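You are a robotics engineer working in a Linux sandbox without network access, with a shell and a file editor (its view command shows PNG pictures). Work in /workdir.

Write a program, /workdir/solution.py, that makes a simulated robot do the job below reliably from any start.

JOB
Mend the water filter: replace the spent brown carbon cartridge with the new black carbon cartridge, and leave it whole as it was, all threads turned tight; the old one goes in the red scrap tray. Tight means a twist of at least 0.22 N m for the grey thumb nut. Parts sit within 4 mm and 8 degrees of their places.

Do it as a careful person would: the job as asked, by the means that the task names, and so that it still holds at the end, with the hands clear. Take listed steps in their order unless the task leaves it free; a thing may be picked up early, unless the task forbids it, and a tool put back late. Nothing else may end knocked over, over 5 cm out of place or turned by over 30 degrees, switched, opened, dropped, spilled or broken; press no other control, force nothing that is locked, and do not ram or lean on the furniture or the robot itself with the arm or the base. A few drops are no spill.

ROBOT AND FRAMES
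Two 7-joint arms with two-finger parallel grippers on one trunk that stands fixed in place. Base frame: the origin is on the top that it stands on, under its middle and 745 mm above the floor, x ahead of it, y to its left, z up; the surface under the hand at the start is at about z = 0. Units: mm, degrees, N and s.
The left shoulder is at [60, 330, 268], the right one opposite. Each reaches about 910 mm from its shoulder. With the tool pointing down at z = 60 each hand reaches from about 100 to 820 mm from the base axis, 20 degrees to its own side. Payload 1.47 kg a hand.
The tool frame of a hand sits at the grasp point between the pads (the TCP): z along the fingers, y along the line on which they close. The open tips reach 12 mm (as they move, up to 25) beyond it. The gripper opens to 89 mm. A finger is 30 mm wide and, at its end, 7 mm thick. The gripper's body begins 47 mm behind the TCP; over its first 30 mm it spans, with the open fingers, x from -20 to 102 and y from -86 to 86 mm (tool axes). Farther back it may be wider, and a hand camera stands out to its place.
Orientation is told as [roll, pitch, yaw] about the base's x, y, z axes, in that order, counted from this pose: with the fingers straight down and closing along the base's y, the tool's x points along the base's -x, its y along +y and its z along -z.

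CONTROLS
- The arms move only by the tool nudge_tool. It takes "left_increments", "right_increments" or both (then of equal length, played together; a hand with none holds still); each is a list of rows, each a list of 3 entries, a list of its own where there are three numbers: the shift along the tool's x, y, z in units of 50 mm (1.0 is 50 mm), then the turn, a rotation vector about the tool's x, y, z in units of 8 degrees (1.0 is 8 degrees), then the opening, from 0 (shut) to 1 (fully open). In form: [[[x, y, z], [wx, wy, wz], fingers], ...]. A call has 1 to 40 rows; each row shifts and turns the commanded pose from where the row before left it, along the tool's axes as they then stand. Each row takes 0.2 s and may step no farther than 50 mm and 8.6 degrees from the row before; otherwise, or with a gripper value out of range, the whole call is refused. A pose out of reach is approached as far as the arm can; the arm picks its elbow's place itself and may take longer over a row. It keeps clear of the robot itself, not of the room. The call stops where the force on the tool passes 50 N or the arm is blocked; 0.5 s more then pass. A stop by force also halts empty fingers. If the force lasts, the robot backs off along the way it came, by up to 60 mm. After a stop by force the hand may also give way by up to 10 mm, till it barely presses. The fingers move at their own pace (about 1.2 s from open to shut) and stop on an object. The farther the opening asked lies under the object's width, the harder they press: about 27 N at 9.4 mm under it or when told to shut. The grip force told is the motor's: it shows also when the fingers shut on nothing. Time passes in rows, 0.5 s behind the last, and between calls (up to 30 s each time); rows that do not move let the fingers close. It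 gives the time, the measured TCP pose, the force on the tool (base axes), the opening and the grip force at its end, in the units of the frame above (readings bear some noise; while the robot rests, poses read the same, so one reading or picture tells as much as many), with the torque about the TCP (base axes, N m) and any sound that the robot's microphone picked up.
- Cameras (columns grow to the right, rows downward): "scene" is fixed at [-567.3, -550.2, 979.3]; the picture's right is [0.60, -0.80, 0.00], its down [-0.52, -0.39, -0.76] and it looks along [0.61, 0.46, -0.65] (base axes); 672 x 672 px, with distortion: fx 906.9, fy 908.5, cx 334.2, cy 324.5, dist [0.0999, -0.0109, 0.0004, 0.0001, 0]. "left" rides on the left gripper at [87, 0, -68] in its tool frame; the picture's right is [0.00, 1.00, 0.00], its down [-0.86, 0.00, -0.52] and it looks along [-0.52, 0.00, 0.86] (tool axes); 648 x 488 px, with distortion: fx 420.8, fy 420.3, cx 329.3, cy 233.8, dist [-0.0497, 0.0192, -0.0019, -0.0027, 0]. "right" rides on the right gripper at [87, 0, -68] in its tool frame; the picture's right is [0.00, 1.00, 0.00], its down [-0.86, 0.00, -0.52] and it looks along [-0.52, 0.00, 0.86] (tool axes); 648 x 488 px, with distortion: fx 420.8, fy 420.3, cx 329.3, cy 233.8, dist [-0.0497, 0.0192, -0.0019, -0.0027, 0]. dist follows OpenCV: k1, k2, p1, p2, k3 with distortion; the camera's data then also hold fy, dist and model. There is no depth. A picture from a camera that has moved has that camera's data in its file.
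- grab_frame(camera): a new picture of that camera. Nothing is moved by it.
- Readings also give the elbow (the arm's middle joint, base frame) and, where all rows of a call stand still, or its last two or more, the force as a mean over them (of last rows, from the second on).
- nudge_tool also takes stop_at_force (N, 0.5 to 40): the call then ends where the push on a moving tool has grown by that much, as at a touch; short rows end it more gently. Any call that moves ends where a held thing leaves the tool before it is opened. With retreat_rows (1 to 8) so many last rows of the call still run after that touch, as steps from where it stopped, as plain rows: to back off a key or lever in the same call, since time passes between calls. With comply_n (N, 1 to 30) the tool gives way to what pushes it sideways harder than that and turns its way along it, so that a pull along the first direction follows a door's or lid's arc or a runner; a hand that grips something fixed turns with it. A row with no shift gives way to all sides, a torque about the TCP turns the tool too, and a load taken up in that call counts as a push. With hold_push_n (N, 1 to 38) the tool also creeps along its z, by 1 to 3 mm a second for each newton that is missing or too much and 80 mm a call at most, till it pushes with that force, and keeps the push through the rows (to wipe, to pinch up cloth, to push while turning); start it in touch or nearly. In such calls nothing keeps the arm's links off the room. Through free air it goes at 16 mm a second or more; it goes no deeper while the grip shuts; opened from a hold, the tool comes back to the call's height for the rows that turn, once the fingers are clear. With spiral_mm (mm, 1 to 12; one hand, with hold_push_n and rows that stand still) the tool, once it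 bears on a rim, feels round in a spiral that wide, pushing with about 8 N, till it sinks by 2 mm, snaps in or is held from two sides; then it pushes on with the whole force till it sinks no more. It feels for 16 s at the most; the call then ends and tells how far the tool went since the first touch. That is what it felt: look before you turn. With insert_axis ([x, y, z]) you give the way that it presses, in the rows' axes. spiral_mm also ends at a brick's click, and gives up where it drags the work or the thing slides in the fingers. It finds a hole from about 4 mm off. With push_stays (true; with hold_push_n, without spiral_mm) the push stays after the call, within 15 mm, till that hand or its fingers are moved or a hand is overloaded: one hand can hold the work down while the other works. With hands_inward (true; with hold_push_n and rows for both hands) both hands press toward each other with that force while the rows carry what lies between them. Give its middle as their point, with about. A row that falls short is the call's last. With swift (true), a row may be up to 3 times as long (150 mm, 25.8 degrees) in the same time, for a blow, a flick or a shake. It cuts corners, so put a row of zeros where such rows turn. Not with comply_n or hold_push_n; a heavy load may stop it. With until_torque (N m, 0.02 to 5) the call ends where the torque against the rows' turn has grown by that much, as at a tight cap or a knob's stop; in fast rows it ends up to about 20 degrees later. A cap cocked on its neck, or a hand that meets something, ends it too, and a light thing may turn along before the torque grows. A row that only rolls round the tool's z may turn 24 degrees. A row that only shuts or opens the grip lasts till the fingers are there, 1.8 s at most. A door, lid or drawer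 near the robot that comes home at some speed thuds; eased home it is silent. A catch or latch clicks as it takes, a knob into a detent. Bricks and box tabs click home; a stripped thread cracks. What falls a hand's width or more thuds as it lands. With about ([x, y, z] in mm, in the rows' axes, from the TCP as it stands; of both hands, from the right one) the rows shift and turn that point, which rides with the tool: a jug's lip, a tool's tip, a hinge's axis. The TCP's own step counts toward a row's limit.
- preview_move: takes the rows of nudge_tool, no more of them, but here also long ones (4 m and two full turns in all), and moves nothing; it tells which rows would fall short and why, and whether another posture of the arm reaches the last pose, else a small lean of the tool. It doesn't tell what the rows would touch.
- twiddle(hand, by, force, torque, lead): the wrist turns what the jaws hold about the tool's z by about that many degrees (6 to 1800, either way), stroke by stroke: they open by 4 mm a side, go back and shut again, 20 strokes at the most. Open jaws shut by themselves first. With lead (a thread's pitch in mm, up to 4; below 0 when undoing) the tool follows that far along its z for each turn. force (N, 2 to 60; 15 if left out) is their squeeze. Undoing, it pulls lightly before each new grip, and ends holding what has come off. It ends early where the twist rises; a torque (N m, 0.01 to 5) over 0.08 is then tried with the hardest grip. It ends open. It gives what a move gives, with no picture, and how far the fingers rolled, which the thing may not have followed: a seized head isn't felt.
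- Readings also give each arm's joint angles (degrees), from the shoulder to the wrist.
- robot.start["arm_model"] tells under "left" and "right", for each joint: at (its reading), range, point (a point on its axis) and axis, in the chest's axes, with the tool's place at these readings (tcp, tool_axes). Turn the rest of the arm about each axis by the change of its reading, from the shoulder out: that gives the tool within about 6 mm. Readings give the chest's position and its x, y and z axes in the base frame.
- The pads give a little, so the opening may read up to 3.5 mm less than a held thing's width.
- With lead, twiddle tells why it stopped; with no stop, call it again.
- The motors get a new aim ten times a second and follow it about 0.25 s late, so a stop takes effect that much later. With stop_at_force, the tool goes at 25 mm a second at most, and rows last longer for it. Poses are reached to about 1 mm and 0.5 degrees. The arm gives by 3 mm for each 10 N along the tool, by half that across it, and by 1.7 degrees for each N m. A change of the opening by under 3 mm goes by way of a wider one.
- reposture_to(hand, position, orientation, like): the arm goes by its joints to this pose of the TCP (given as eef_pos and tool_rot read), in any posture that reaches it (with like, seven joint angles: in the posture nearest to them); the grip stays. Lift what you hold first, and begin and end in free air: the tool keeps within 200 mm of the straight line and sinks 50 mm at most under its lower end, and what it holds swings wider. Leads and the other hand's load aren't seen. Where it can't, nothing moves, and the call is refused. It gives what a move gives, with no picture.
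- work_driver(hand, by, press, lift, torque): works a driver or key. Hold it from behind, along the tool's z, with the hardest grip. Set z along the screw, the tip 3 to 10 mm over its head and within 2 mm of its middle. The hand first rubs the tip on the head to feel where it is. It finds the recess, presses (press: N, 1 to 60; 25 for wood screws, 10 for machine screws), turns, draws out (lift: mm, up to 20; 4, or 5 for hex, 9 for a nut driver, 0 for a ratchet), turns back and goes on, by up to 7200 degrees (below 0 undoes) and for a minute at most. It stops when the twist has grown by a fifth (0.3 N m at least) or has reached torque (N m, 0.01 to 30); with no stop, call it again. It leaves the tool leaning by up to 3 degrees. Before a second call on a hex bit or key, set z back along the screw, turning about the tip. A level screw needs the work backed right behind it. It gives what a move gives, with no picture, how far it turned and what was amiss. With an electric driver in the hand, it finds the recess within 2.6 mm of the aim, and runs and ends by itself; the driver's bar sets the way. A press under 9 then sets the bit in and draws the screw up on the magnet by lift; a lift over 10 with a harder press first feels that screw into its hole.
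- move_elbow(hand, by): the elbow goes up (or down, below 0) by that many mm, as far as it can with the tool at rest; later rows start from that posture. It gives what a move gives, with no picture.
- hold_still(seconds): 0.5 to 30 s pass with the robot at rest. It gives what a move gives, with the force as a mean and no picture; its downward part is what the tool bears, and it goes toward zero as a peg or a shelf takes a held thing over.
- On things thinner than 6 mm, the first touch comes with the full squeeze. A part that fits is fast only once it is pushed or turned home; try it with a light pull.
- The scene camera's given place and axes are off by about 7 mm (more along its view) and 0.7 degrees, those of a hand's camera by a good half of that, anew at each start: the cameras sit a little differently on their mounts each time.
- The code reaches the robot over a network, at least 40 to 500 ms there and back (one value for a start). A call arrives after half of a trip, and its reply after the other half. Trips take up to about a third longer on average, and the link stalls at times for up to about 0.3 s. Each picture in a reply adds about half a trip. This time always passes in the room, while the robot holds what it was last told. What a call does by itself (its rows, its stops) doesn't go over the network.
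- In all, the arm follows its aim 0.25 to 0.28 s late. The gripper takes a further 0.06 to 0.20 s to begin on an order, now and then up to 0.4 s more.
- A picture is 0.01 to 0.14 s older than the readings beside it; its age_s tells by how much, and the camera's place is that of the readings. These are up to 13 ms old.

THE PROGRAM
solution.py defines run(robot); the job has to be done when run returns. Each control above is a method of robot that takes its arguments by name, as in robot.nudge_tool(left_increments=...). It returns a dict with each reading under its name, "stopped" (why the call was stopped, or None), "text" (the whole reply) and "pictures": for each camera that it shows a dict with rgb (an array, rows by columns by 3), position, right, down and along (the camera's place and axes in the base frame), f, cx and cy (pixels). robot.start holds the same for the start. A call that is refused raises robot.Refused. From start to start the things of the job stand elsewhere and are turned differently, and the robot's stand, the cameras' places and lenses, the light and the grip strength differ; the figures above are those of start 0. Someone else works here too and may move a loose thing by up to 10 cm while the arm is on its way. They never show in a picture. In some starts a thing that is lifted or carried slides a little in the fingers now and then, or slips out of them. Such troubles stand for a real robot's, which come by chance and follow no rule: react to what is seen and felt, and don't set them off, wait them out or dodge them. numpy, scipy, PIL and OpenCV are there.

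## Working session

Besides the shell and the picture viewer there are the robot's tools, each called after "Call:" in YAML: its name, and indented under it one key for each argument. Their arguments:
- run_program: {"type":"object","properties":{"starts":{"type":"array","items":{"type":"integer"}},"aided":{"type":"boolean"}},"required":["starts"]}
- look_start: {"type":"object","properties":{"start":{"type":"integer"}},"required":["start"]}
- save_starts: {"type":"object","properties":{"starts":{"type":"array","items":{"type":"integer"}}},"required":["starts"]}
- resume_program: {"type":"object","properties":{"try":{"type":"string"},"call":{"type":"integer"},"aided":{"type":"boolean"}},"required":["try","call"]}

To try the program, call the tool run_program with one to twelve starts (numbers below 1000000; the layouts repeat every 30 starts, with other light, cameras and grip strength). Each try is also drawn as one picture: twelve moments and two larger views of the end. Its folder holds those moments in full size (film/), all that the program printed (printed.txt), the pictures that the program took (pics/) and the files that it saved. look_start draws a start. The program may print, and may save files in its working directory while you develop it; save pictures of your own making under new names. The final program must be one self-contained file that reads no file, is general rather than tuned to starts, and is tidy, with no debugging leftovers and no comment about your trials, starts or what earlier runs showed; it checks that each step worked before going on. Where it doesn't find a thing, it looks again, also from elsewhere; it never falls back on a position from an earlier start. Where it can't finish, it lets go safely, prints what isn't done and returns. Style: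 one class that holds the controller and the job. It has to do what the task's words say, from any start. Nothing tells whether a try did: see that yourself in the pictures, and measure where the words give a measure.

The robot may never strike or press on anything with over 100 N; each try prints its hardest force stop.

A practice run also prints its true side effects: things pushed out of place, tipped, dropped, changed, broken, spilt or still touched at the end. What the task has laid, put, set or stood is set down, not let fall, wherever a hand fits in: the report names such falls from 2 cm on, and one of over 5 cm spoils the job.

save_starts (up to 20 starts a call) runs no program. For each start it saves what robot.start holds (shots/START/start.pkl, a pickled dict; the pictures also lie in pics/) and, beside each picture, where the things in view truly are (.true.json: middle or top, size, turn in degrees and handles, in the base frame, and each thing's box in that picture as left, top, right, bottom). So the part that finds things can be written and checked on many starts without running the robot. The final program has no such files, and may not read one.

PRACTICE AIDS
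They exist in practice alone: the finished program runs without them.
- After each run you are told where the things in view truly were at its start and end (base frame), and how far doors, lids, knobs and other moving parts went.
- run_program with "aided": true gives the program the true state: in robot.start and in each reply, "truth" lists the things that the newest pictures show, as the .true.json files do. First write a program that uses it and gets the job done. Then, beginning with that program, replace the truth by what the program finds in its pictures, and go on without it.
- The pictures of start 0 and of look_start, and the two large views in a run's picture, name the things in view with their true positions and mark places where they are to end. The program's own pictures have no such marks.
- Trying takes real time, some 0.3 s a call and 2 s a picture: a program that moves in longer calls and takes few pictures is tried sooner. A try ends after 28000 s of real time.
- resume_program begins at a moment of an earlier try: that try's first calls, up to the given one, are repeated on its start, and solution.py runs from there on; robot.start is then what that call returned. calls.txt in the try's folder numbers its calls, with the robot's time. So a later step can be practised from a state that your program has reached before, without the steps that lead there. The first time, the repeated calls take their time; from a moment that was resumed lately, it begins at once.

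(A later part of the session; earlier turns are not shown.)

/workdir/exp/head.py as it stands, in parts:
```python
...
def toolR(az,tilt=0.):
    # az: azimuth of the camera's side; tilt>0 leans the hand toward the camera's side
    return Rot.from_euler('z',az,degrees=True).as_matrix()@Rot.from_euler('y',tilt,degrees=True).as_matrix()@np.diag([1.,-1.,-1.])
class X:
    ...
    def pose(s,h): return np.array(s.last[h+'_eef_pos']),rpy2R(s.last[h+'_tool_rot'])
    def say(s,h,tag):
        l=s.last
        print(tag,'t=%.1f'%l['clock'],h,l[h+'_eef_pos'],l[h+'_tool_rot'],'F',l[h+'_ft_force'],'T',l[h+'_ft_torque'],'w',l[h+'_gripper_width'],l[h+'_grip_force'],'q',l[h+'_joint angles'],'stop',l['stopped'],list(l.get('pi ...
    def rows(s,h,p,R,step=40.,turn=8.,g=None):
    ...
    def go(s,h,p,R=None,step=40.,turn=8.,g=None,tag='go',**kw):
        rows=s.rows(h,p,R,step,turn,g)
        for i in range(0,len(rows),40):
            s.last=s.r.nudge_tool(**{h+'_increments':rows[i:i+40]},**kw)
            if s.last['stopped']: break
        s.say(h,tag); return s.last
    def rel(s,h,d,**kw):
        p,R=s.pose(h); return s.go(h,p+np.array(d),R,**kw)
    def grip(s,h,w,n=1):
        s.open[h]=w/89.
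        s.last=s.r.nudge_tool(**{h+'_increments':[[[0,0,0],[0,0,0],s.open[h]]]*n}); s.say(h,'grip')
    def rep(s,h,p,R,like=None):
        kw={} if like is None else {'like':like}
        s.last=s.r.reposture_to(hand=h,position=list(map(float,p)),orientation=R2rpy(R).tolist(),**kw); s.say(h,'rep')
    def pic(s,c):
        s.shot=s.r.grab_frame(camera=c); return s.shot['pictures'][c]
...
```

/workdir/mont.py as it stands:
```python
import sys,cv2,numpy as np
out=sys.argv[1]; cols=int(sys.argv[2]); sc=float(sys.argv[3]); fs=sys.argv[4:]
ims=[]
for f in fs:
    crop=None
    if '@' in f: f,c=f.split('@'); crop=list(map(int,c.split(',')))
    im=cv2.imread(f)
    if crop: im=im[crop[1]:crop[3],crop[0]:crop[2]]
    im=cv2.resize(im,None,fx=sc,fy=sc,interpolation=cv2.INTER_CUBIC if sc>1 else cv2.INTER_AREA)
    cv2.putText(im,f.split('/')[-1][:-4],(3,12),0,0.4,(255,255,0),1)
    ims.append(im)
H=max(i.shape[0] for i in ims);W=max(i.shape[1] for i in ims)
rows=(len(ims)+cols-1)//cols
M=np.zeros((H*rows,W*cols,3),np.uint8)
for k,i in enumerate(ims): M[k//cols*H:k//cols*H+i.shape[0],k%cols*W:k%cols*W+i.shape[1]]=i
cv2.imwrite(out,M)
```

View /workdir/view/a.png

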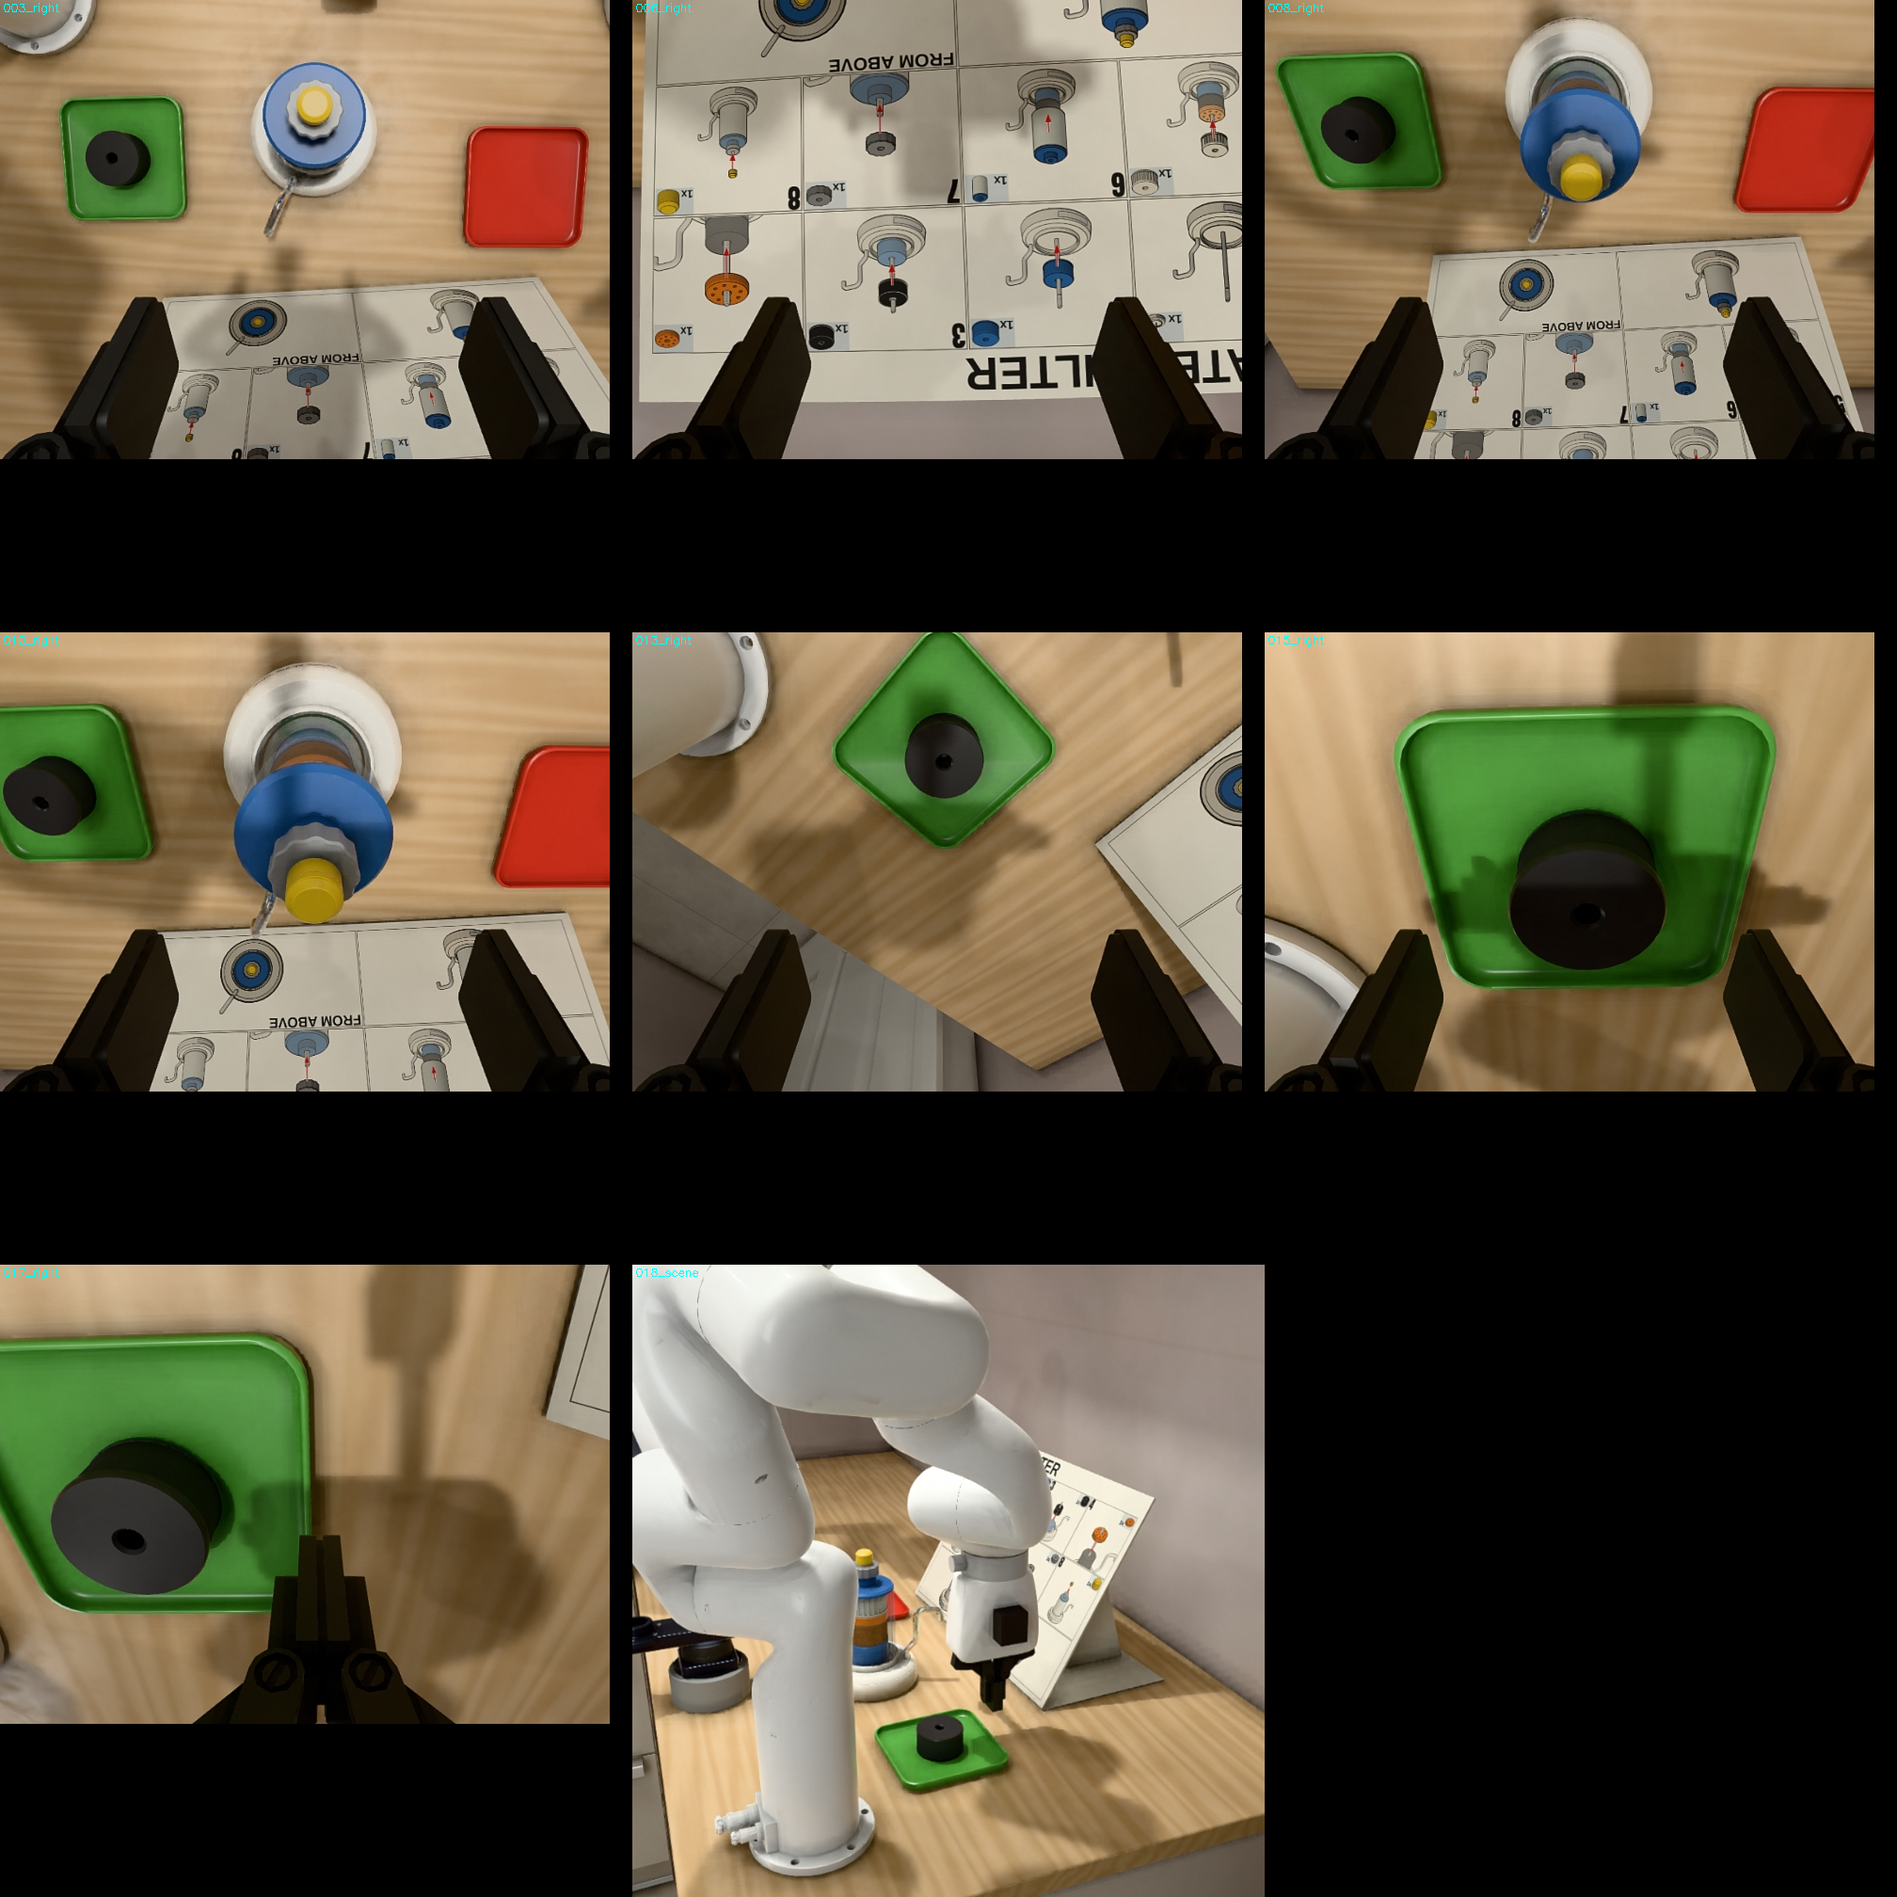

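```bash
cd /workdir; cat >> exp/head.py <<'EOF'
    def extra(s):
        skip=('left_','right_','chest','clock')
        print('   >>',' | '.join(l for l in s.last['text'].split('\n') if not l.startswith(skip)))
    def tr(s,cam,*names):
        s.pic(cam)
        for t in s.shot.get('truth',[]):
            if any(n in t['name'] for n in names): print('   truth',t['name'],t.get('centre'),t.get('yaw'),t.get('tilt'))
EOF
cat > exp/e2.py <<'EOF'
def run(robot):
    x=X(robot); h='right'
    F=np.array([205.,-39,0]); Z=np.array([0,0,1.])
    x.go('left',[300,300,350],toolR(180))
    R=toolR(135)
    x.go(h,F+Z*260,R,g=45/89)
    x.go(h,F+Z*199,R,step=15); x.go(h,F+Z*199,R)
    x.grip(h,10); x.extra(); x.tr(h,'cap','base')
    for k in range(6):
        x.rel(h,[0,0,3],tag='pull'); x.extra()
    x.tr(h,'cap','base','nut')
    x.go(h,F+Z*260,R); x.tr(h,'cap','base')
    P=np.array([310.,-150,0])
    x.go(h,P+Z*260,R); x.go(h,P+Z*40,R); x.go(h,P+Z*20,R,stop_at_force=3); x.extra(); x.tr(h,'cap')
    x.grip(h,45); x.go(h,P+Z*260,R); x.tr(h,'cap')
    x.go(h,F+Z*260,R,g=55/89); x.tr(h,'nut')
    x.go(h,F+Z*182,R,step=15); x.go(h,F+Z*182,R); x.pic(h)
    x.last=robot.twiddle(hand=h,by=-1800,force=30,lead=-2.); x.say(h,'twiddle'); x.extra()
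    x.tr(h,'nut','base','housing')
EOF
cat exp/head.py exp/e2.py > solution.py
```

```text
(no output)
```

Call:
run_program:
  starts: [1]
  aided: true

```text
start 1: the program ran to its end; ended at 98 s after 29 calls; force stops 0; side effects: none; picture: runs/005_start1/film.png
truly, at the start (base frame, mm): water filter base middle [216.0, -37.0, 91.0], turned -78.0 degrees; blue mineral cartridge middle [205.0, -39.0, 47.0], turned -78.0 degrees; new black carbon cartridge middle [232.0, -242.0, 19.0], turned 91.0 degrees; orange spacer disc middle [205.0, -39.0, 98.0], turned -78.0 degrees; white pleated cartridge middle [205.0, -39.0, 119.0], turned -78.0 degrees; clear filter housing middle [205.0, -39.0, 94.0], turned -78.0 degrees; grey thumb nut middle [205.0, -39.0, 163.0], turned -78.0 degrees; yellow end cap middle [205.0, -39.0, 180.0], turned -78.0 degrees; spent brown carbon cartridge middle [205.0, -39.0, 77.0], turned -78.0 degrees; water filter leaflet middle [469.0, 9.0, 133.0], turned -87.0 degrees; green tray middle [232.0, -242.0, 6.0], turned -89.0 degrees; red scrap tray middle [261.0, 190.0, 6.0], turned -90.0 degrees
truly, at the end (base frame, mm): water filter base middle [217.0, -37.0, 91.0], turned -78.0 degrees; blue mineral cartridge middle [205.0, -39.0, 47.0], turned -78.0 degrees; new black carbon cartridge middle [232.0, -243.0, 19.0], turned 91.0 degrees; orange spacer disc middle [205.0, -39.0, 98.0], turned -78.0 degrees; white pleated cartridge middle [205.0, -39.0, 119.0], turned -78.0 degrees; clear filter housing middle [205.0, -39.0, 94.0], turned -78.0 degrees; grey thumb nut middle [205.0, -39.0, 166.0], turned 62.0 degrees; yellow end cap middle [310.0, -149.0, 8.0], turned -92.0 degrees; spent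 brown carbon cartridge middle [205.0, -39.0, 77.0], turned -78.0 degrees; green tray middle [232.0, -243.0, 6.0], turned -89.0 degrees; water filter leaflet middle [469.0, 9.0, 133.0], turned -87.0 degrees; red scrap tray middle [261.0, 190.0, 6.0], turned -90.0 degrees
[0.0, 0.03, 0.03] w 21.2 28.2 q [59.3, -30.0, 3.7, 139.4, 1.7, 70.7, -72.9] stop None []
   truth water filter base [216.0, -37.0, 91.0] -78.0 0
   truth yellow end cap [204.0, -41.0, 241.0] -92.0 0
go t=16.1 right [309.9, -149.7, 258.4] [0.0, 0.0, -45.1] F [-0.9, -0.3, -1.1] T [0.0, -0.03, -0.01] w 21.2 27.3 q [51.8, -34.3, -13.1, 141.9, -7.7, 71.9, -91.5] stop None []
go t=18.0 right [311.5, -149.2, 42.1] [0.0, 0.2, -44.7] F [0.8, -0.4, 0.0] T [0.0, 0.01, 0.02] w 21.2 28.1 q [53.1, -7.2, -18.6, 161.4, -4.9, 25.5, -96.2] stop None []
go t=19.6 right [310.2, -148.7, 27.1] [0.1, -0.1, -45.0] F [-0.4, 0.5, 1.6] T [-0.01, 0.04, -0.02] w 21.2 27.6 q [53.6, -3.6, -18.4, 161.9, -3.4, 21.5, -96.6] stop stopped in row 1 (right hand): the force on the tool changed by as much as was asked; the commanded pose now lies on the row's line, as far along as the tool got []
   >> right joints allow a turn about the tool's z of: [270.0, -80.0] | stopped in row 1 (right hand): the force on the tool changed by as much as was asked; the commanded pose now lies on the row's line, as far along as the tool got
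   truth yellow end cap [310.0, -149.0, 8.0] -92.0 0
grip t=21.2 right [310.4, -148.6, 27.3] [0.0, -0.1, -45.0] F [0.3, 0.0, 0.2] T [-0.01, 0.06, -0.04] w 44.3 0.1 q [53.6, -3.6, -18.4, 161.8, -3.4, 21.6, -96.6] stop None []
go t=23.1 right [308.8, -150.7, 257.1] [0.2, -0.1, -45.0] F [-0.4, -0.5, 0.2] T [0.0, -0.01, 0.0] w 44.9 0.0 q [50.5, -34.7, -12.0, 142.5, -7.3, 71.5, -92.2] stop None []
   truth yellow end cap [310.0, -149.0, 8.0] -92.0 0
go t=24.8 right [204.6, -38.5, 262.0] [-0.2, 0.1, -45.0] F [0.4, -0.6, -0.3] T [0.02, 0.0, 0.02] w 54.7 0.1 q [58.7, -29.6, 4.0, 138.8, 2.2, 70.9, -73.5] stop None []
   truth grey thumb nut [205.0, -39.0, 163.0] -78.0 0
go t=26.9 right [204.7, -39.7, 182.1] [-0.2, 0.1, -45.0] F [0.1, 0.0, -0.2] T [0.02, 0.02, -0.03] w 54.7 0.1 q [58.6, -25.6, 4.6, 149.2, 2.6, 56.5, -73.7] stop None []
go t=27.7 right [205.6, -39.2, 181.7] [0.3, 0.0, -45.1] F [0.2, -0.1, 0.7] T [-0.03, 0.02, -0.02] w 54.7 0.0 q [58.5, -25.8, 4.7, 149.6, 2.4, 55.9, -73.5] stop None []
twiddle t=98.2 right [205.9, -38.4, 185.9] [-0.3, -0.2, 96.4] F [-0.5, 0.4, -0.2] T [0.02, 0.01, -0.01] w 56.9 0.1 q [130.5, -51.7, -57.5, 145.6, -43.7, 74.0, -175.4] stop None []
   >> fingers rolled: -860.0 | strokes: 6
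   truth water filter base [217.0, -37.0, 91.0] -78.0 0
   truth clear filter housing [205.0, -39.0, 94.0] -78.0 0
   truth grey thumb nut [205.0, -39.0, 166.0] 62.0 0
```

```bash
cd /workdir; cut -c1-230 runs/005_start1/printed.txt | head -32; python3 mont.py view/a.png 3 0.7 $(ls runs/005_start1/pics/*.png | grep -v 000_)
```

```text
go t=2.2 left [300.2, 297.4, 349.6] [-0.1, 0.0, 0.1] F [-0.5, 0.5, 0.4] T [-0.05, 0.0, 0.01] w 88.8 0.1 q [29.2, -47.6, -12.6, 134.1, -9.2, 92.7, -159.8] stop None []
go t=4.0 right [204.2, -39.3, 259.3] [-0.2, -0.2, -44.8] F [-0.2, 0.8, 0.3] T [0.04, -0.05, -0.02] w 45.1 0.0 q [59.8, -29.6, 3.3, 139.2, 1.6, 70.6, -73.0] stop None []
go t=5.6 right [205.5, -39.5, 199.5] [0.0, 0.2, -45.3] F [0.8, -0.2, -0.2] T [-0.01, 0.0, 0.0] w 45.1 0.0 q [59.6, -27.0, 3.5, 147.4, 2.0, 59.5, -73.0] stop None []
go t=6.5 right [205.4, -39.5, 199.3] [0.1, 0.2, -44.8] F [0.4, -0.3, 0.2] T [0.0, 0.0, -0.02] w 45.1 0.0 q [59.7, -27.0, 3.4, 147.5, 2.0, 59.4, -73.5] stop None []
grip t=7.9 right [205.4, -39.5, 199.3] [0.1, 0.2, -44.8] F [0.0, -0.5, -0.4] T [0.02, -0.02, 0.0] w 22.0 27.7 q [59.7, -27.0, 3.4, 147.5, 2.0, 59.4, -73.5] stop None []
   >> right joints allow a turn about the tool's z of: [300.0, -160.0]
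   truth water filter base [216.0, -37.0, 91.0] -78.0 0
   truth yellow end cap [205.0, -39.0, 180.0] -78.0 0
pull t=8.9 right [205.4, -39.4, 199.4] [0.0, 0.1, -44.9] F [3.0, -1.0, -5.9] T [0.01, -0.08, 0.0] w 22.0 27.8 q [59.6, -26.9, 3.5, 147.4, 1.9, 59.5, -73.3] stop None []
   >> right joints allow a turn about the tool's z of: [300.0, -160.0]
pull t=9.8 right [205.5, -38.5, 204.6] [0.0, 0.2, -44.8] F [-0.5, -1.8, -1.0] T [-0.09, 0.04, -0.02] w 22.0 28.4 q [59.6, -27.1, 3.4, 146.6, 2.0, 60.4, -73.4] stop None []
   >> right joints allow a turn about the tool's z of: [300.0, -160.0] | heard: pop
pull t=10.6 right [205.8, -38.2, 208.1] [0.2, 0.2, -44.8] F [0.7, 0.6, -0.3] T [-0.02, -0.02, -0.03] w 21.2 27.6 q [59.6, -27.4, 3.4, 146.3, 2.0, 60.9, -73.5] stop None []
   >> right joints allow a turn about the tool's z of: [300.0, -160.0]
pull t=11.4 right [206.0, -37.3, 210.8] [0.1, 0.2, -44.8] F [0.2, 0.2, 0.9] T [0.0, 0.0, 0.02] w 21.2 27.6 q [59.6, -27.3, 3.4, 145.7, 2.0, 61.5, -73.4] stop None []
   >> right joints allow a turn about the tool's z of: [300.0, -160.0]
pull t=12.3 right [205.9, -37.3, 213.8] [0.1, 0.2, -44.8] F [0.2, -0.1, -0.2] T [0.02, 0.03, 0.0] w 21.2 27.3 q [59.6, -27.5, 3.4, 145.4, 2.0, 62.0, -73.4] stop None []
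   >> right joints allow a turn about the tool's z of: [300.0, -160.0]
pull t=13.1 right [206.0, -37.2, 217.2] [0.2, 0.2, -44.8] F [-1.3, 0.3, -0.7] T [-0.02, -0.01, 0.04] w 21.2 27.8 q [59.6, -27.8, 3.4, 145.0, 2.0, 62.5, -73.4] stop None []
   >> right joints allow a turn about the tool's z of: [300.0, -160.0]
   truth water filter base [216.0, -37.0, 91.0] -78.0 0
   truth grey thumb nut [205.0, -39.0, 163.0] -78.0 0
   truth yellow end cap [206.0, -37.0, 198.0] -92.0 0
go t=14.3 right [203.7, -40.6, 259.9] [-0.1, -0.3, -45.2] F [0.5, 0.4, -0.4] T [0.0, 0.03, 0.03] w 21.2 28.2 q [59.3, -30.0, 3.7, 139.4, 1.7, 70.7, -72.9] stop None []
   truth water filter base [216.0, -37.0, 91.0] -78.0 0
   truth yellow end cap [204.0, -41.0, 241.0] -92.0 0
go t=16.1 right [309.9, -149.7, 258.4] [0.0, 0.0, -45.1] F [-0.9, -0.3, -1.1] T [0.0, -0.03, -0.01] w 21.2 27.3 q [51.8, -34.3, -13.1, 141.9, -7.7, 71.9, -91.5] stop None []
go t=18.0 right [311.5, -149.2, 42.1] [0.0, 0.2, -44.7] F [0.8, -0.4, 0.0] T [0.0, 0.01, 0.02] w 21.2 28.1 q [53.1, -7.2, -18.6, 161.4, -4.9, 25.5, -96.2] stop None []
go t=19.6 right [310.2, -148.7, 27.1] [0.1, -0.1, -45.0] F [-0.4, 0.5, 1.6] T [-0.01, 0.04, -0.02] w 21.2 27.6 q [53.6, -3.6, -18.4, 161.9, -3.4, 21.5, -96.6] stop stopped in row 1 (right hand): the force on the tool changed by as
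   >> right joints allow a turn about the tool's z of: [270.0, -80.0] | stopped in row 1 (right hand): the force on the tool changed by as much as was asked; the commanded pose now lies on the row's line, as far along as the tool 
   truth yellow end cap [310.0, -149.0, 8.0] -92.0 0
grip t=21.2 right [310.4, -148.6, 27.3] [0.0, -0.1, -45.0] F [0.3, 0.0, 0.2] T [-0.01, 0.06, -0.04] w 44.3 0.1 q [53.6, -3.6, -18.4, 161.8, -3.4, 21.6, -96.6] stop None []
```

View /workdir/view/a.png

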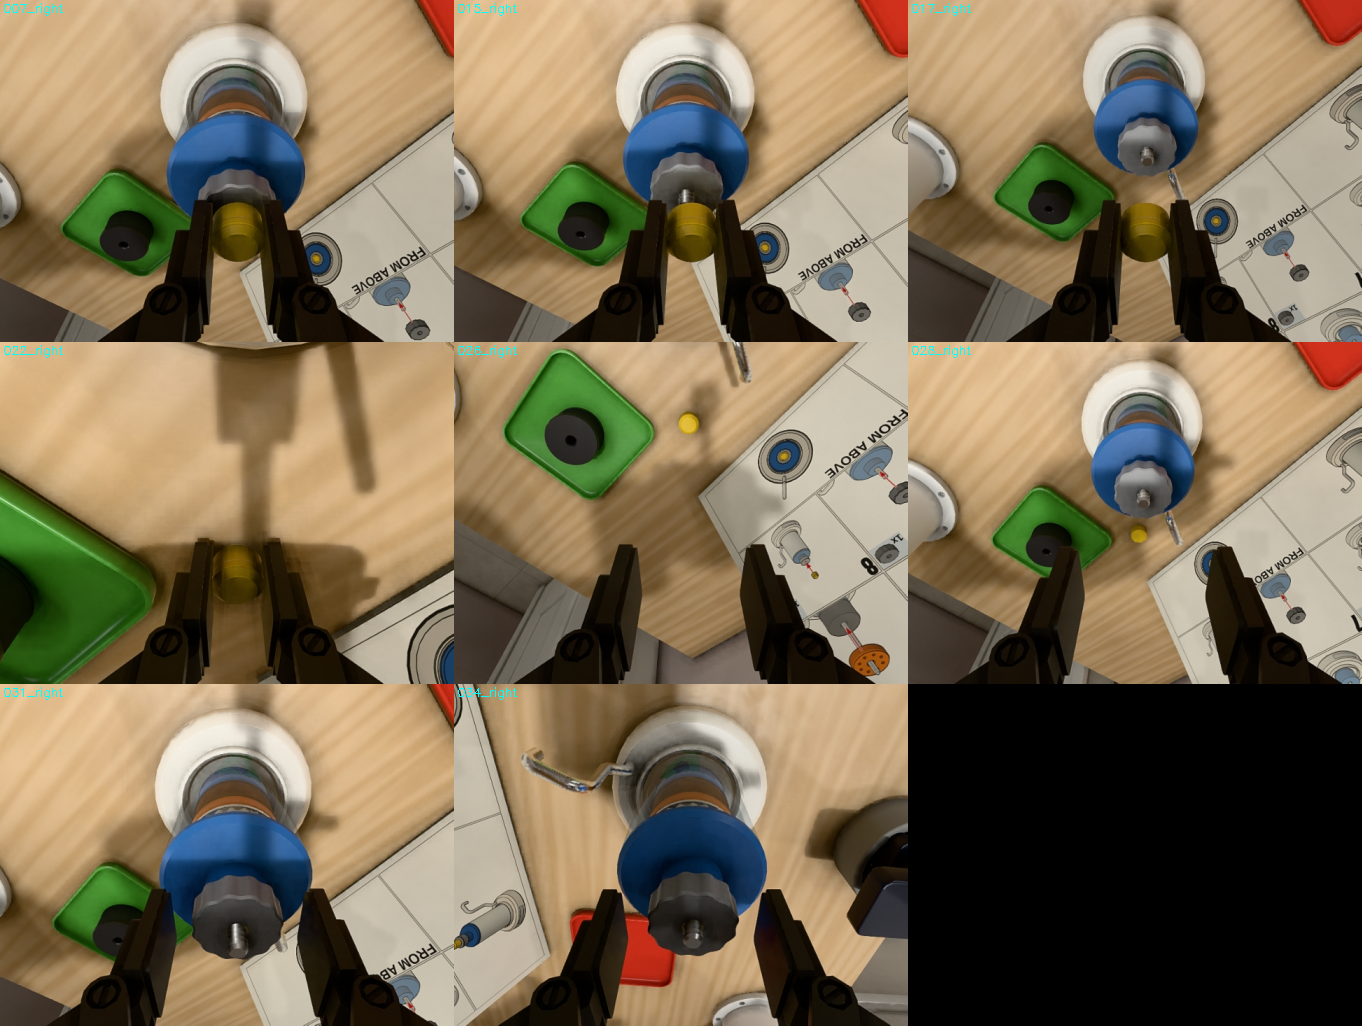

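```bash
cd /workdir; cat > exp/e3.py <<'EOF'
def run(robot):
    x=X(robot); h='right'
    for k in range(8):
        x.last=robot.twiddle(hand=h,by=-1800,force=30,lead=-1.25); x.say(h,'twiddle'); x.extra()
        x.tr(h,'nut','base')
        if x.last[h+'_grip_force']>3: break
EOF
cat exp/head.py exp/e3.py > solution.py; tail -3 runs/005_start1/calls.txt
```

```text
27 27.8 s grab_frame
28 98.2 s twiddle
29 98.4 s grab_frame
```

Call:
resume_program:
  try: "005_start1"
  call: 28
  aided: true

```text
start 1: the program ran to its end; ended at 223 s after 4 calls; force stops 0; side effects: purifier nut is still touched; picture: runs/006_start1/film.png
truly, at the start (base frame, mm): water filter base middle [216.0, -37.0, 91.0], turned -78.0 degrees; blue mineral cartridge middle [205.0, -39.0, 47.0], turned -78.0 degrees; new black carbon cartridge middle [232.0, -242.0, 19.0], turned 91.0 degrees; orange spacer disc middle [205.0, -39.0, 98.0], turned -78.0 degrees; white pleated cartridge middle [205.0, -39.0, 119.0], turned -78.0 degrees; clear filter housing middle [205.0, -39.0, 94.0], turned -78.0 degrees; grey thumb nut middle [205.0, -39.0, 163.0], turned -78.0 degrees; yellow end cap middle [205.0, -39.0, 180.0], turned -78.0 degrees; spent brown carbon cartridge middle [205.0, -39.0, 77.0], turned -78.0 degrees; water filter leaflet middle [469.0, 9.0, 133.0], turned -87.0 degrees; green tray middle [232.0, -242.0, 6.0], turned -89.0 degrees; red scrap tray middle [261.0, 190.0, 6.0], turned -90.0 degrees
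truly, at the end (base frame, mm): water filter base middle [217.0, -37.0, 91.0], turned -78.0 degrees; blue mineral cartridge middle [205.0, -39.0, 47.0], turned -78.0 degrees; new black carbon cartridge middle [232.0, -243.0, 19.0], turned 91.0 degrees; orange spacer disc middle [205.0, -39.0, 98.0], turned -78.0 degrees; white pleated cartridge middle [205.0, -39.0, 119.0], turned -78.0 degrees; clear filter housing middle [205.0, -39.0, 94.0], turned -78.0 degrees; grey thumb nut middle [206.0, -39.0, 176.0], turned 61.0 degrees; yellow end cap middle [310.0, -149.0, 8.0], turned -92.0 degrees; spent brown carbon cartridge middle [205.0, -39.0, 77.0], turned -78.0 degrees; green tray middle [232.0, -243.0, 6.0], turned -89.0 degrees; water filter leaflet middle [469.0, 9.0, 133.0], turned -87.0 degrees; red scrap tray middle [261.0, 190.0, 6.0], turned -90.0 degrees
twiddle t=161.6 right [205.5, -39.9, 188.8] [0.0, -0.4, 97.3] F [0.6, -0.2, -0.8] T [-0.02, 0.01, 0.0] w 56.8 0.0 q [131.6, -54.2, -57.7, 145.4, -44.8, 75.9, -175.3] stop None []
   >> fingers rolled: -720.0 | strokes: 5
   truth water filter base [217.0, -37.0, 91.0] -78.0 0
   truth grey thumb nut [205.0, -39.0, 168.0] 62.0 0
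twiddle t=222.9 right [205.9, -39.7, 196.7] [-0.2, -0.1, 97.6] F [-0.4, 0.1, -0.4] T [0.0, -0.02, 0.01] w 37.7 27.9 q [136.2, -59.4, -58.4, 143.7, -48.0, 81.7, -172.1] stop it has come off its thread and is still held []
   >> fingers rolled: -720.0 | strokes: 5 | stopped: it has come off its thread and is still held
   truth water filter base [217.0, -37.0, 91.0] -78.0 0
   truth grey thumb nut [206.0, -39.0, 176.0] 61.0 1
```

```bash
cd /workdir; cat > geo.py <<'EOF'
import json,cv2,numpy as np
def load(f):
    c=json.load(open(f[:-4]+'.json')); c={k:(np.array(v,float) if isinstance(v,list) else v) for k,v in c.items()}
    c['rgb']=cv2.imread(f)[:,:,::-1].copy(); return c
def K(c): return np.array([[c['f'],0,c['cx']],[0,c['fy'],c['cy']],[0,0,1.]])
def Rc(c): return np.array([c['right'],c['down'],c['along']])
def proj(c,P):
    q=(np.atleast_2d(P)-c['position'])@Rc(c).T
    return cv2.projectPoints(q.reshape(-1,1,3),np.zeros(3),np.zeros(3),K(c),c['dist'])[0].reshape(-1,2)
def ray(c,uv):
    n=cv2.undistortPoints(np.array(uv,float).reshape(-1,1,2),K(c),c['dist']).reshape(-1,2)
    return np.c_[n,np.ones(len(n))]@Rc(c)
def planeview(c,o,a,b,ra,rb,s=2.):
    A=np.arange(ra[0],ra[1],1/s);B=np.arange(rb[1],rb[0],-1/s)
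    P=o+A[None,:,None]*a+B[:,None,None]*b
    uv=proj(c,P.reshape(-1,3)).reshape(len(B),len(A),2).astype(np.float32)
    im=cv2.remap(c['rgb'][:,:,::-1].copy(),uv[...,0],uv[...,1],cv2.INTER_CUBIC)
    st=20 if ra[1]-ra[0]<400 else 100
    for v in range(int(np.ceil(ra[0]/st))*st,int(ra[1]),st):
        x=int((v-ra[0])*s); im[::4,x]=(0,255,0); cv2.putText(im,str(v),(x+1,10),0,0.33,(0,0,255),1)
    for v in range(int(np.ceil(rb[0]/st))*st,int(rb[1]),st):
        y=min(im.shape[0]-1,int((rb[1]-v)*s)); im[y,::4]=(0,255,0); cv2.putText(im,str(v),(1,y-1),0,0.33,(0,0,255),1)
    return im
EOF
python3 - <<'EOF'
from geo import *
Z=np.array([0,0,1.])
def u(a): return np.array([np.cos(np.radians(a)),np.sin(np.radians(a)),0])
ims=[]
c=load('runs/005_start1/pics/034_right.png')
ims.append(planeview(c,np.array([205.,-39,0]),u(12),Z,(-80,120),(-10,200),2.5))
c=load('shots/3/pics/000_scene.png')
ims.append(planeview(c,np.array([179.,56,0]),u(-18),Z,(-80,120),(-10,200),2.5))
c=load('shots/1/pics/000_scene.png')
ims.append(planeview(c,np.array([0.,0,0]),u(0),Z,(-100,100),(-10,200),2.5))
a=np.hstack(ims)
ims=[]
c=load('shots/8/pics/000_scene.png')
ims.append(planeview(c,np.array([0.,0,100]),u(-90),u(0),(-100,100),(-105,105),2.5))
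c=load('shots/25/pics/000_scene.png'); print(c['position'])
ims.append(planeview(c,np.array([0.,0,0]),u(200),Z,(-100,100),(-10,200),2.5))
c=load('shots/12/pics/000_scene.png'); print(c['position'])
ims.append(planeview(c,np.array([0.,0,0]),u(0),Z,(-100,100),(-10,200),2.5))
cv2.imwrite('view/a.png',np.vstack([a,np.hstack(ims)]))
EOF
```

```text
[-414.1  535.8  394.3]
[-561.1 -412.6  484.5]
```

View /workdir/view/a.png

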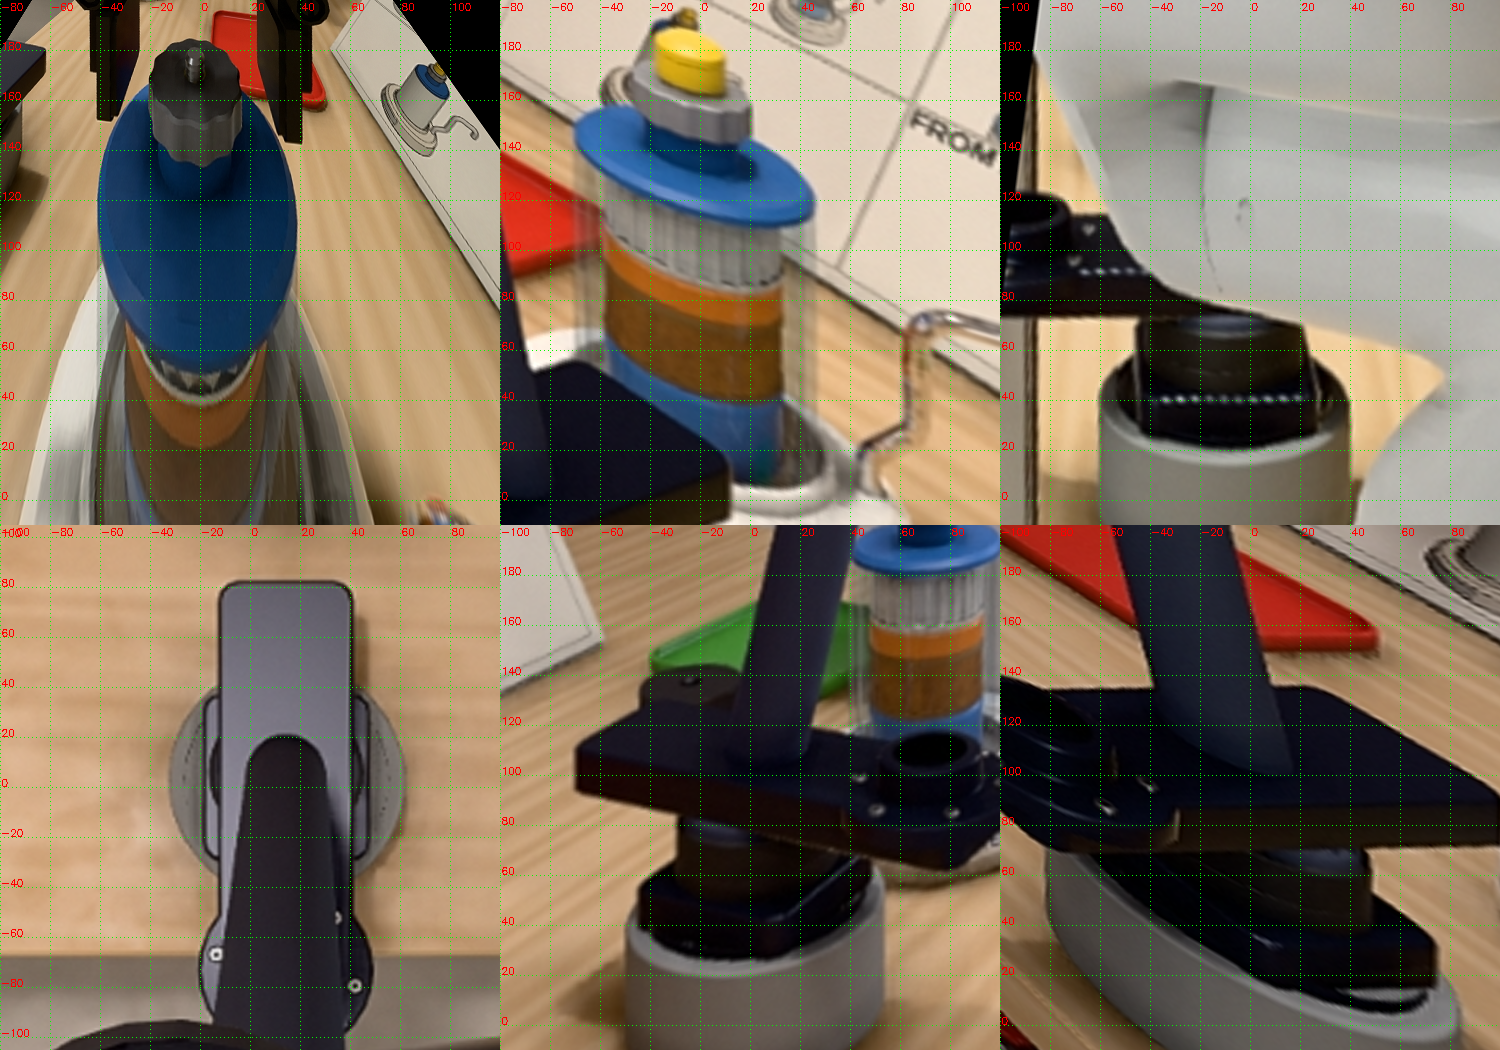

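```bash
cd /workdir; python3 - <<'EOF'
from geo import *
Z=np.array([0,0,1.])
def u(a): return np.array([np.cos(np.radians(a)),np.sin(np.radians(a)),0])
ims=[]
c=load('runs/005_start1/pics/034_right.png')
ims.append(planeview(c,np.array([205.,-39,0]),u(-23),Z,(-80,130),(-10,200),2.4))
c=load('shots/3/pics/000_scene.png')
ims.append(planeview(c,np.array([179.,56,0]),u(-53),Z,(-80,130),(-10,200),2.4))
c=load('runs/004_start1/pics/003_right.png')
ims.append(planeview(c,np.array([205.,-39,105]),u(-90),u(0),(-105,105),(-80,130),2.4))
a=np.hstack(ims)
cv2.imwrite('view/a.png',a)
EOF
```

```text
(no output)
```

View /workdir/view/a.png

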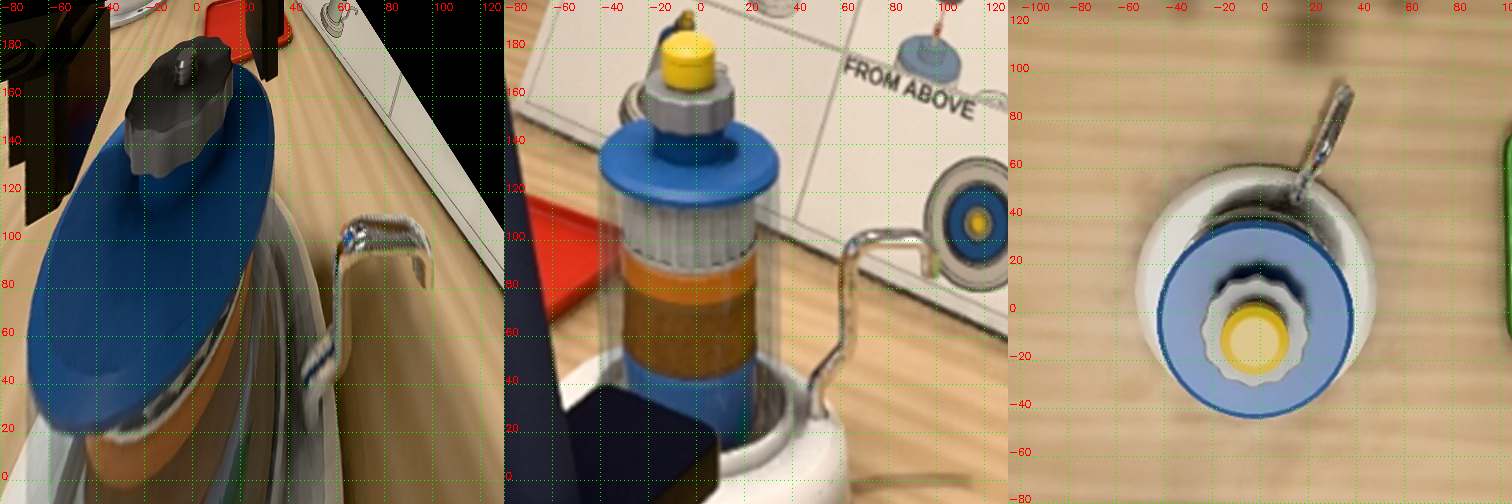

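```bash
cd /workdir; cat > exp/e4.py <<'EOF'
def run(robot):
    x=X(robot); h='right'; Z=np.array([0,0,1.])
    t0=time.time()
    x.go('left',[300,350,350],toolR(180))
    print('real',time.time()-t0); t0=time.time()
    x.rep(h,[300,-180,330],toolR(45),like=[30,-30,0,130,0,70,0]); x.extra()
    print('real',time.time()-t0); t0=time.time()
    def prev(poses):
        p0,Ra=x.pose(h); rows=[]
        for p,R in poses:
            rv=Rot.from_matrix(Ra.T@R).as_rotvec(degrees=True)
            rows.append([(Ra.T@(p-p0)/50).tolist(),(rv/8).tolist(),0.8]); p0,Ra=p,R
        return robot.preview_move(right_increments=rows)
    k=0
    for P,tilt,zl in [((21,-159),35,90),((21,-159),0,160),((78,-227),35,32),((21,-151),35,32),((130,35),35,90)]:
        for az in range(-90,181,30):
            p=np.array([*P,0.]); R=toolR(az,tilt)
            r=prev([(p+Z*260,R),(p+Z*zl,R)])
            if k<1: print(r)
            k+=1
            print(P,tilt,az,r['text'].replace('\n',' | ')[:330])
    print('real',time.time()-t0); t0=time.time()
    x.rep(h,[205,-39,260],toolR(120,35),like=[63,0,0,130,0,70,-50]); x.extra()
    print('real',time.time()-t0); t0=time.time()
    x.last=robot.hold_still(seconds=10)
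    print('real',time.time()-t0); t0=time.time()
    x.pic(h)
    print('real',time.time()-t0); t0=time.time()
EOF
cat exp/head.py exp/e4.py > solution.py
```

```text
(no output)
```

Call:
run_program:
  starts: [1]

```text
start 1: the program ran to its end; ended at 25 s after 55 calls; force stops 0; side effects: none; picture: runs/007_start1/film.png
truly, at the start (base frame, mm): water filter base middle [216.0, -37.0, 91.0], turned -78.0 degrees; blue mineral cartridge middle [205.0, -39.0, 47.0], turned -78.0 degrees; new black carbon cartridge middle [232.0, -242.0, 19.0], turned 91.0 degrees; orange spacer disc middle [205.0, -39.0, 98.0], turned -78.0 degrees; white pleated cartridge middle [205.0, -39.0, 119.0], turned -78.0 degrees; clear filter housing middle [205.0, -39.0, 94.0], turned -78.0 degrees; grey thumb nut middle [205.0, -39.0, 163.0], turned -78.0 degrees; yellow end cap middle [205.0, -39.0, 180.0], turned -78.0 degrees; spent brown carbon cartridge middle [205.0, -39.0, 77.0], turned -78.0 degrees; water filter leaflet middle [469.0, 9.0, 133.0], turned -87.0 degrees; green tray middle [232.0, -242.0, 6.0], turned -89.0 degrees; red scrap tray middle [261.0, 190.0, 6.0], turned -90.0 degrees
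truly, at the end (base frame, mm): water filter base middle [216.0, -37.0, 91.0], turned -78.0 degrees; blue mineral cartridge middle [205.0, -39.0, 47.0], turned -78.0 degrees; new black carbon cartridge middle [232.0, -242.0, 19.0], turned 91.0 degrees; orange spacer disc middle [205.0, -39.0, 98.0], turned -78.0 degrees; white pleated cartridge middle [205.0, -39.0, 119.0], turned -78.0 degrees; clear filter housing middle [205.0, -39.0, 94.0], turned -78.0 degrees; grey thumb nut middle [205.0, -39.0, 163.0], turned -78.0 degrees; yellow end cap middle [205.0, -39.0, 180.0], turned -78.0 degrees; spent brown carbon cartridge middle [205.0, -39.0, 77.0], turned -78.0 degrees; water filter leaflet middle [469.0, 9.0, 133.0], turned -87.0 degrees; green tray middle [232.0, -242.0, 6.0], turned -89.0 degrees; red scrap tray middle [261.0, 190.0, 6.0], turned -90.0 degrees
27) 35 180 right hand would fall short: row 1, 2 (row 1: the arm would meet the robot's body; short by 50.0 mm and 29.0 degrees; no clear posture reaches the last pose from here)
(21, -151) 35 -90 right hand would fall short: row 1, 2 (row 1: the arm would meet the robot's body; short by 48.0 mm and 23.0 degrees; no clear posture reaches the last pose from here; it does with the tool turned by [-30.0, 0.0, 0.0] degrees about the base axes)
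(21, -151) 35 -60 right hand would fall short: row 1, 2 (row 1: the arm would meet the robot's body; short by 8.0 mm and 3.0 degrees; no clear posture reaches the last pose from here; it does with the tool turned by [-26.0, -15.0, 0.0] degrees about the base axes)
(21, -151) 35 -30 right hand would fall short: row 2 (row 2: joint 2, 4 at its end (1 is at the shoulder); short by 143.0 mm and 0.0 degrees; another posture of the arm reaches the last pose)
(21, -151) 35 0 every row is in reach
(21, -151) 35 30 every row is in reach
(21, -151) 35 60 every row is in reach
(21, -151) 35 90 right hand would fall short: row 2 (row 2: the arm would meet the robot's body; short by 83.0 mm and 0.0 degrees; no clear posture reaches the last pose from here; it does with the tool turned by [0.0, 25.0, -17.0] degrees about the base axes)
(21, -151) 35 120 right hand would fall short: row 1, 2 (row 1: the arm would meet the robot's body; short by 6.0 mm and 2.0 degrees; no clear posture reaches the last pose from here; it does with the tool turned by [13.0, 8.0, 0.0] degrees about the base axes)
(21, -151) 35 150 every row is in reach
(21, -151) 35 180 every row is in reach
(130, 35) 35 -90 every row is in reach
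(130, 35) 35 -60 every row is in reach
(130, 35) 35 -30 every row is in reach
(130, 35) 35 0 every row is in reach
(130, 35) 35 30 every row is in reach
(130, 35) 35 60 every row is in reach
(130, 35) 35 90 every row is in reach
(130, 35) 35 120 every row is in reach
(130, 35) 35 150 every row is in reach
(130, 35) 35 180 right hand would fall short: row 2 (row 2: the arm would meet the robot's body; short by 61.0 mm and 0.0 degrees; no clear posture reaches the last pose from here; it does with the tool turned by [-12.0, 0.0, -9.0] degrees about the base axes)
real 31.099244594573975
rep t=14.1 right [204.5, -39.2, 260.3] [0.2, -35.0, -60.1] F [0.3, 0.0, -0.2] T [0.01, 0.03, -0.01] w 88.9 0.0 q [53.6, -9.7, 24.9, 122.8, -18.9, 92.6, -39.1] stop None []
   >> 
real 1.5468127727508545
real 8.884778022766113
real 3.185681104660034
```

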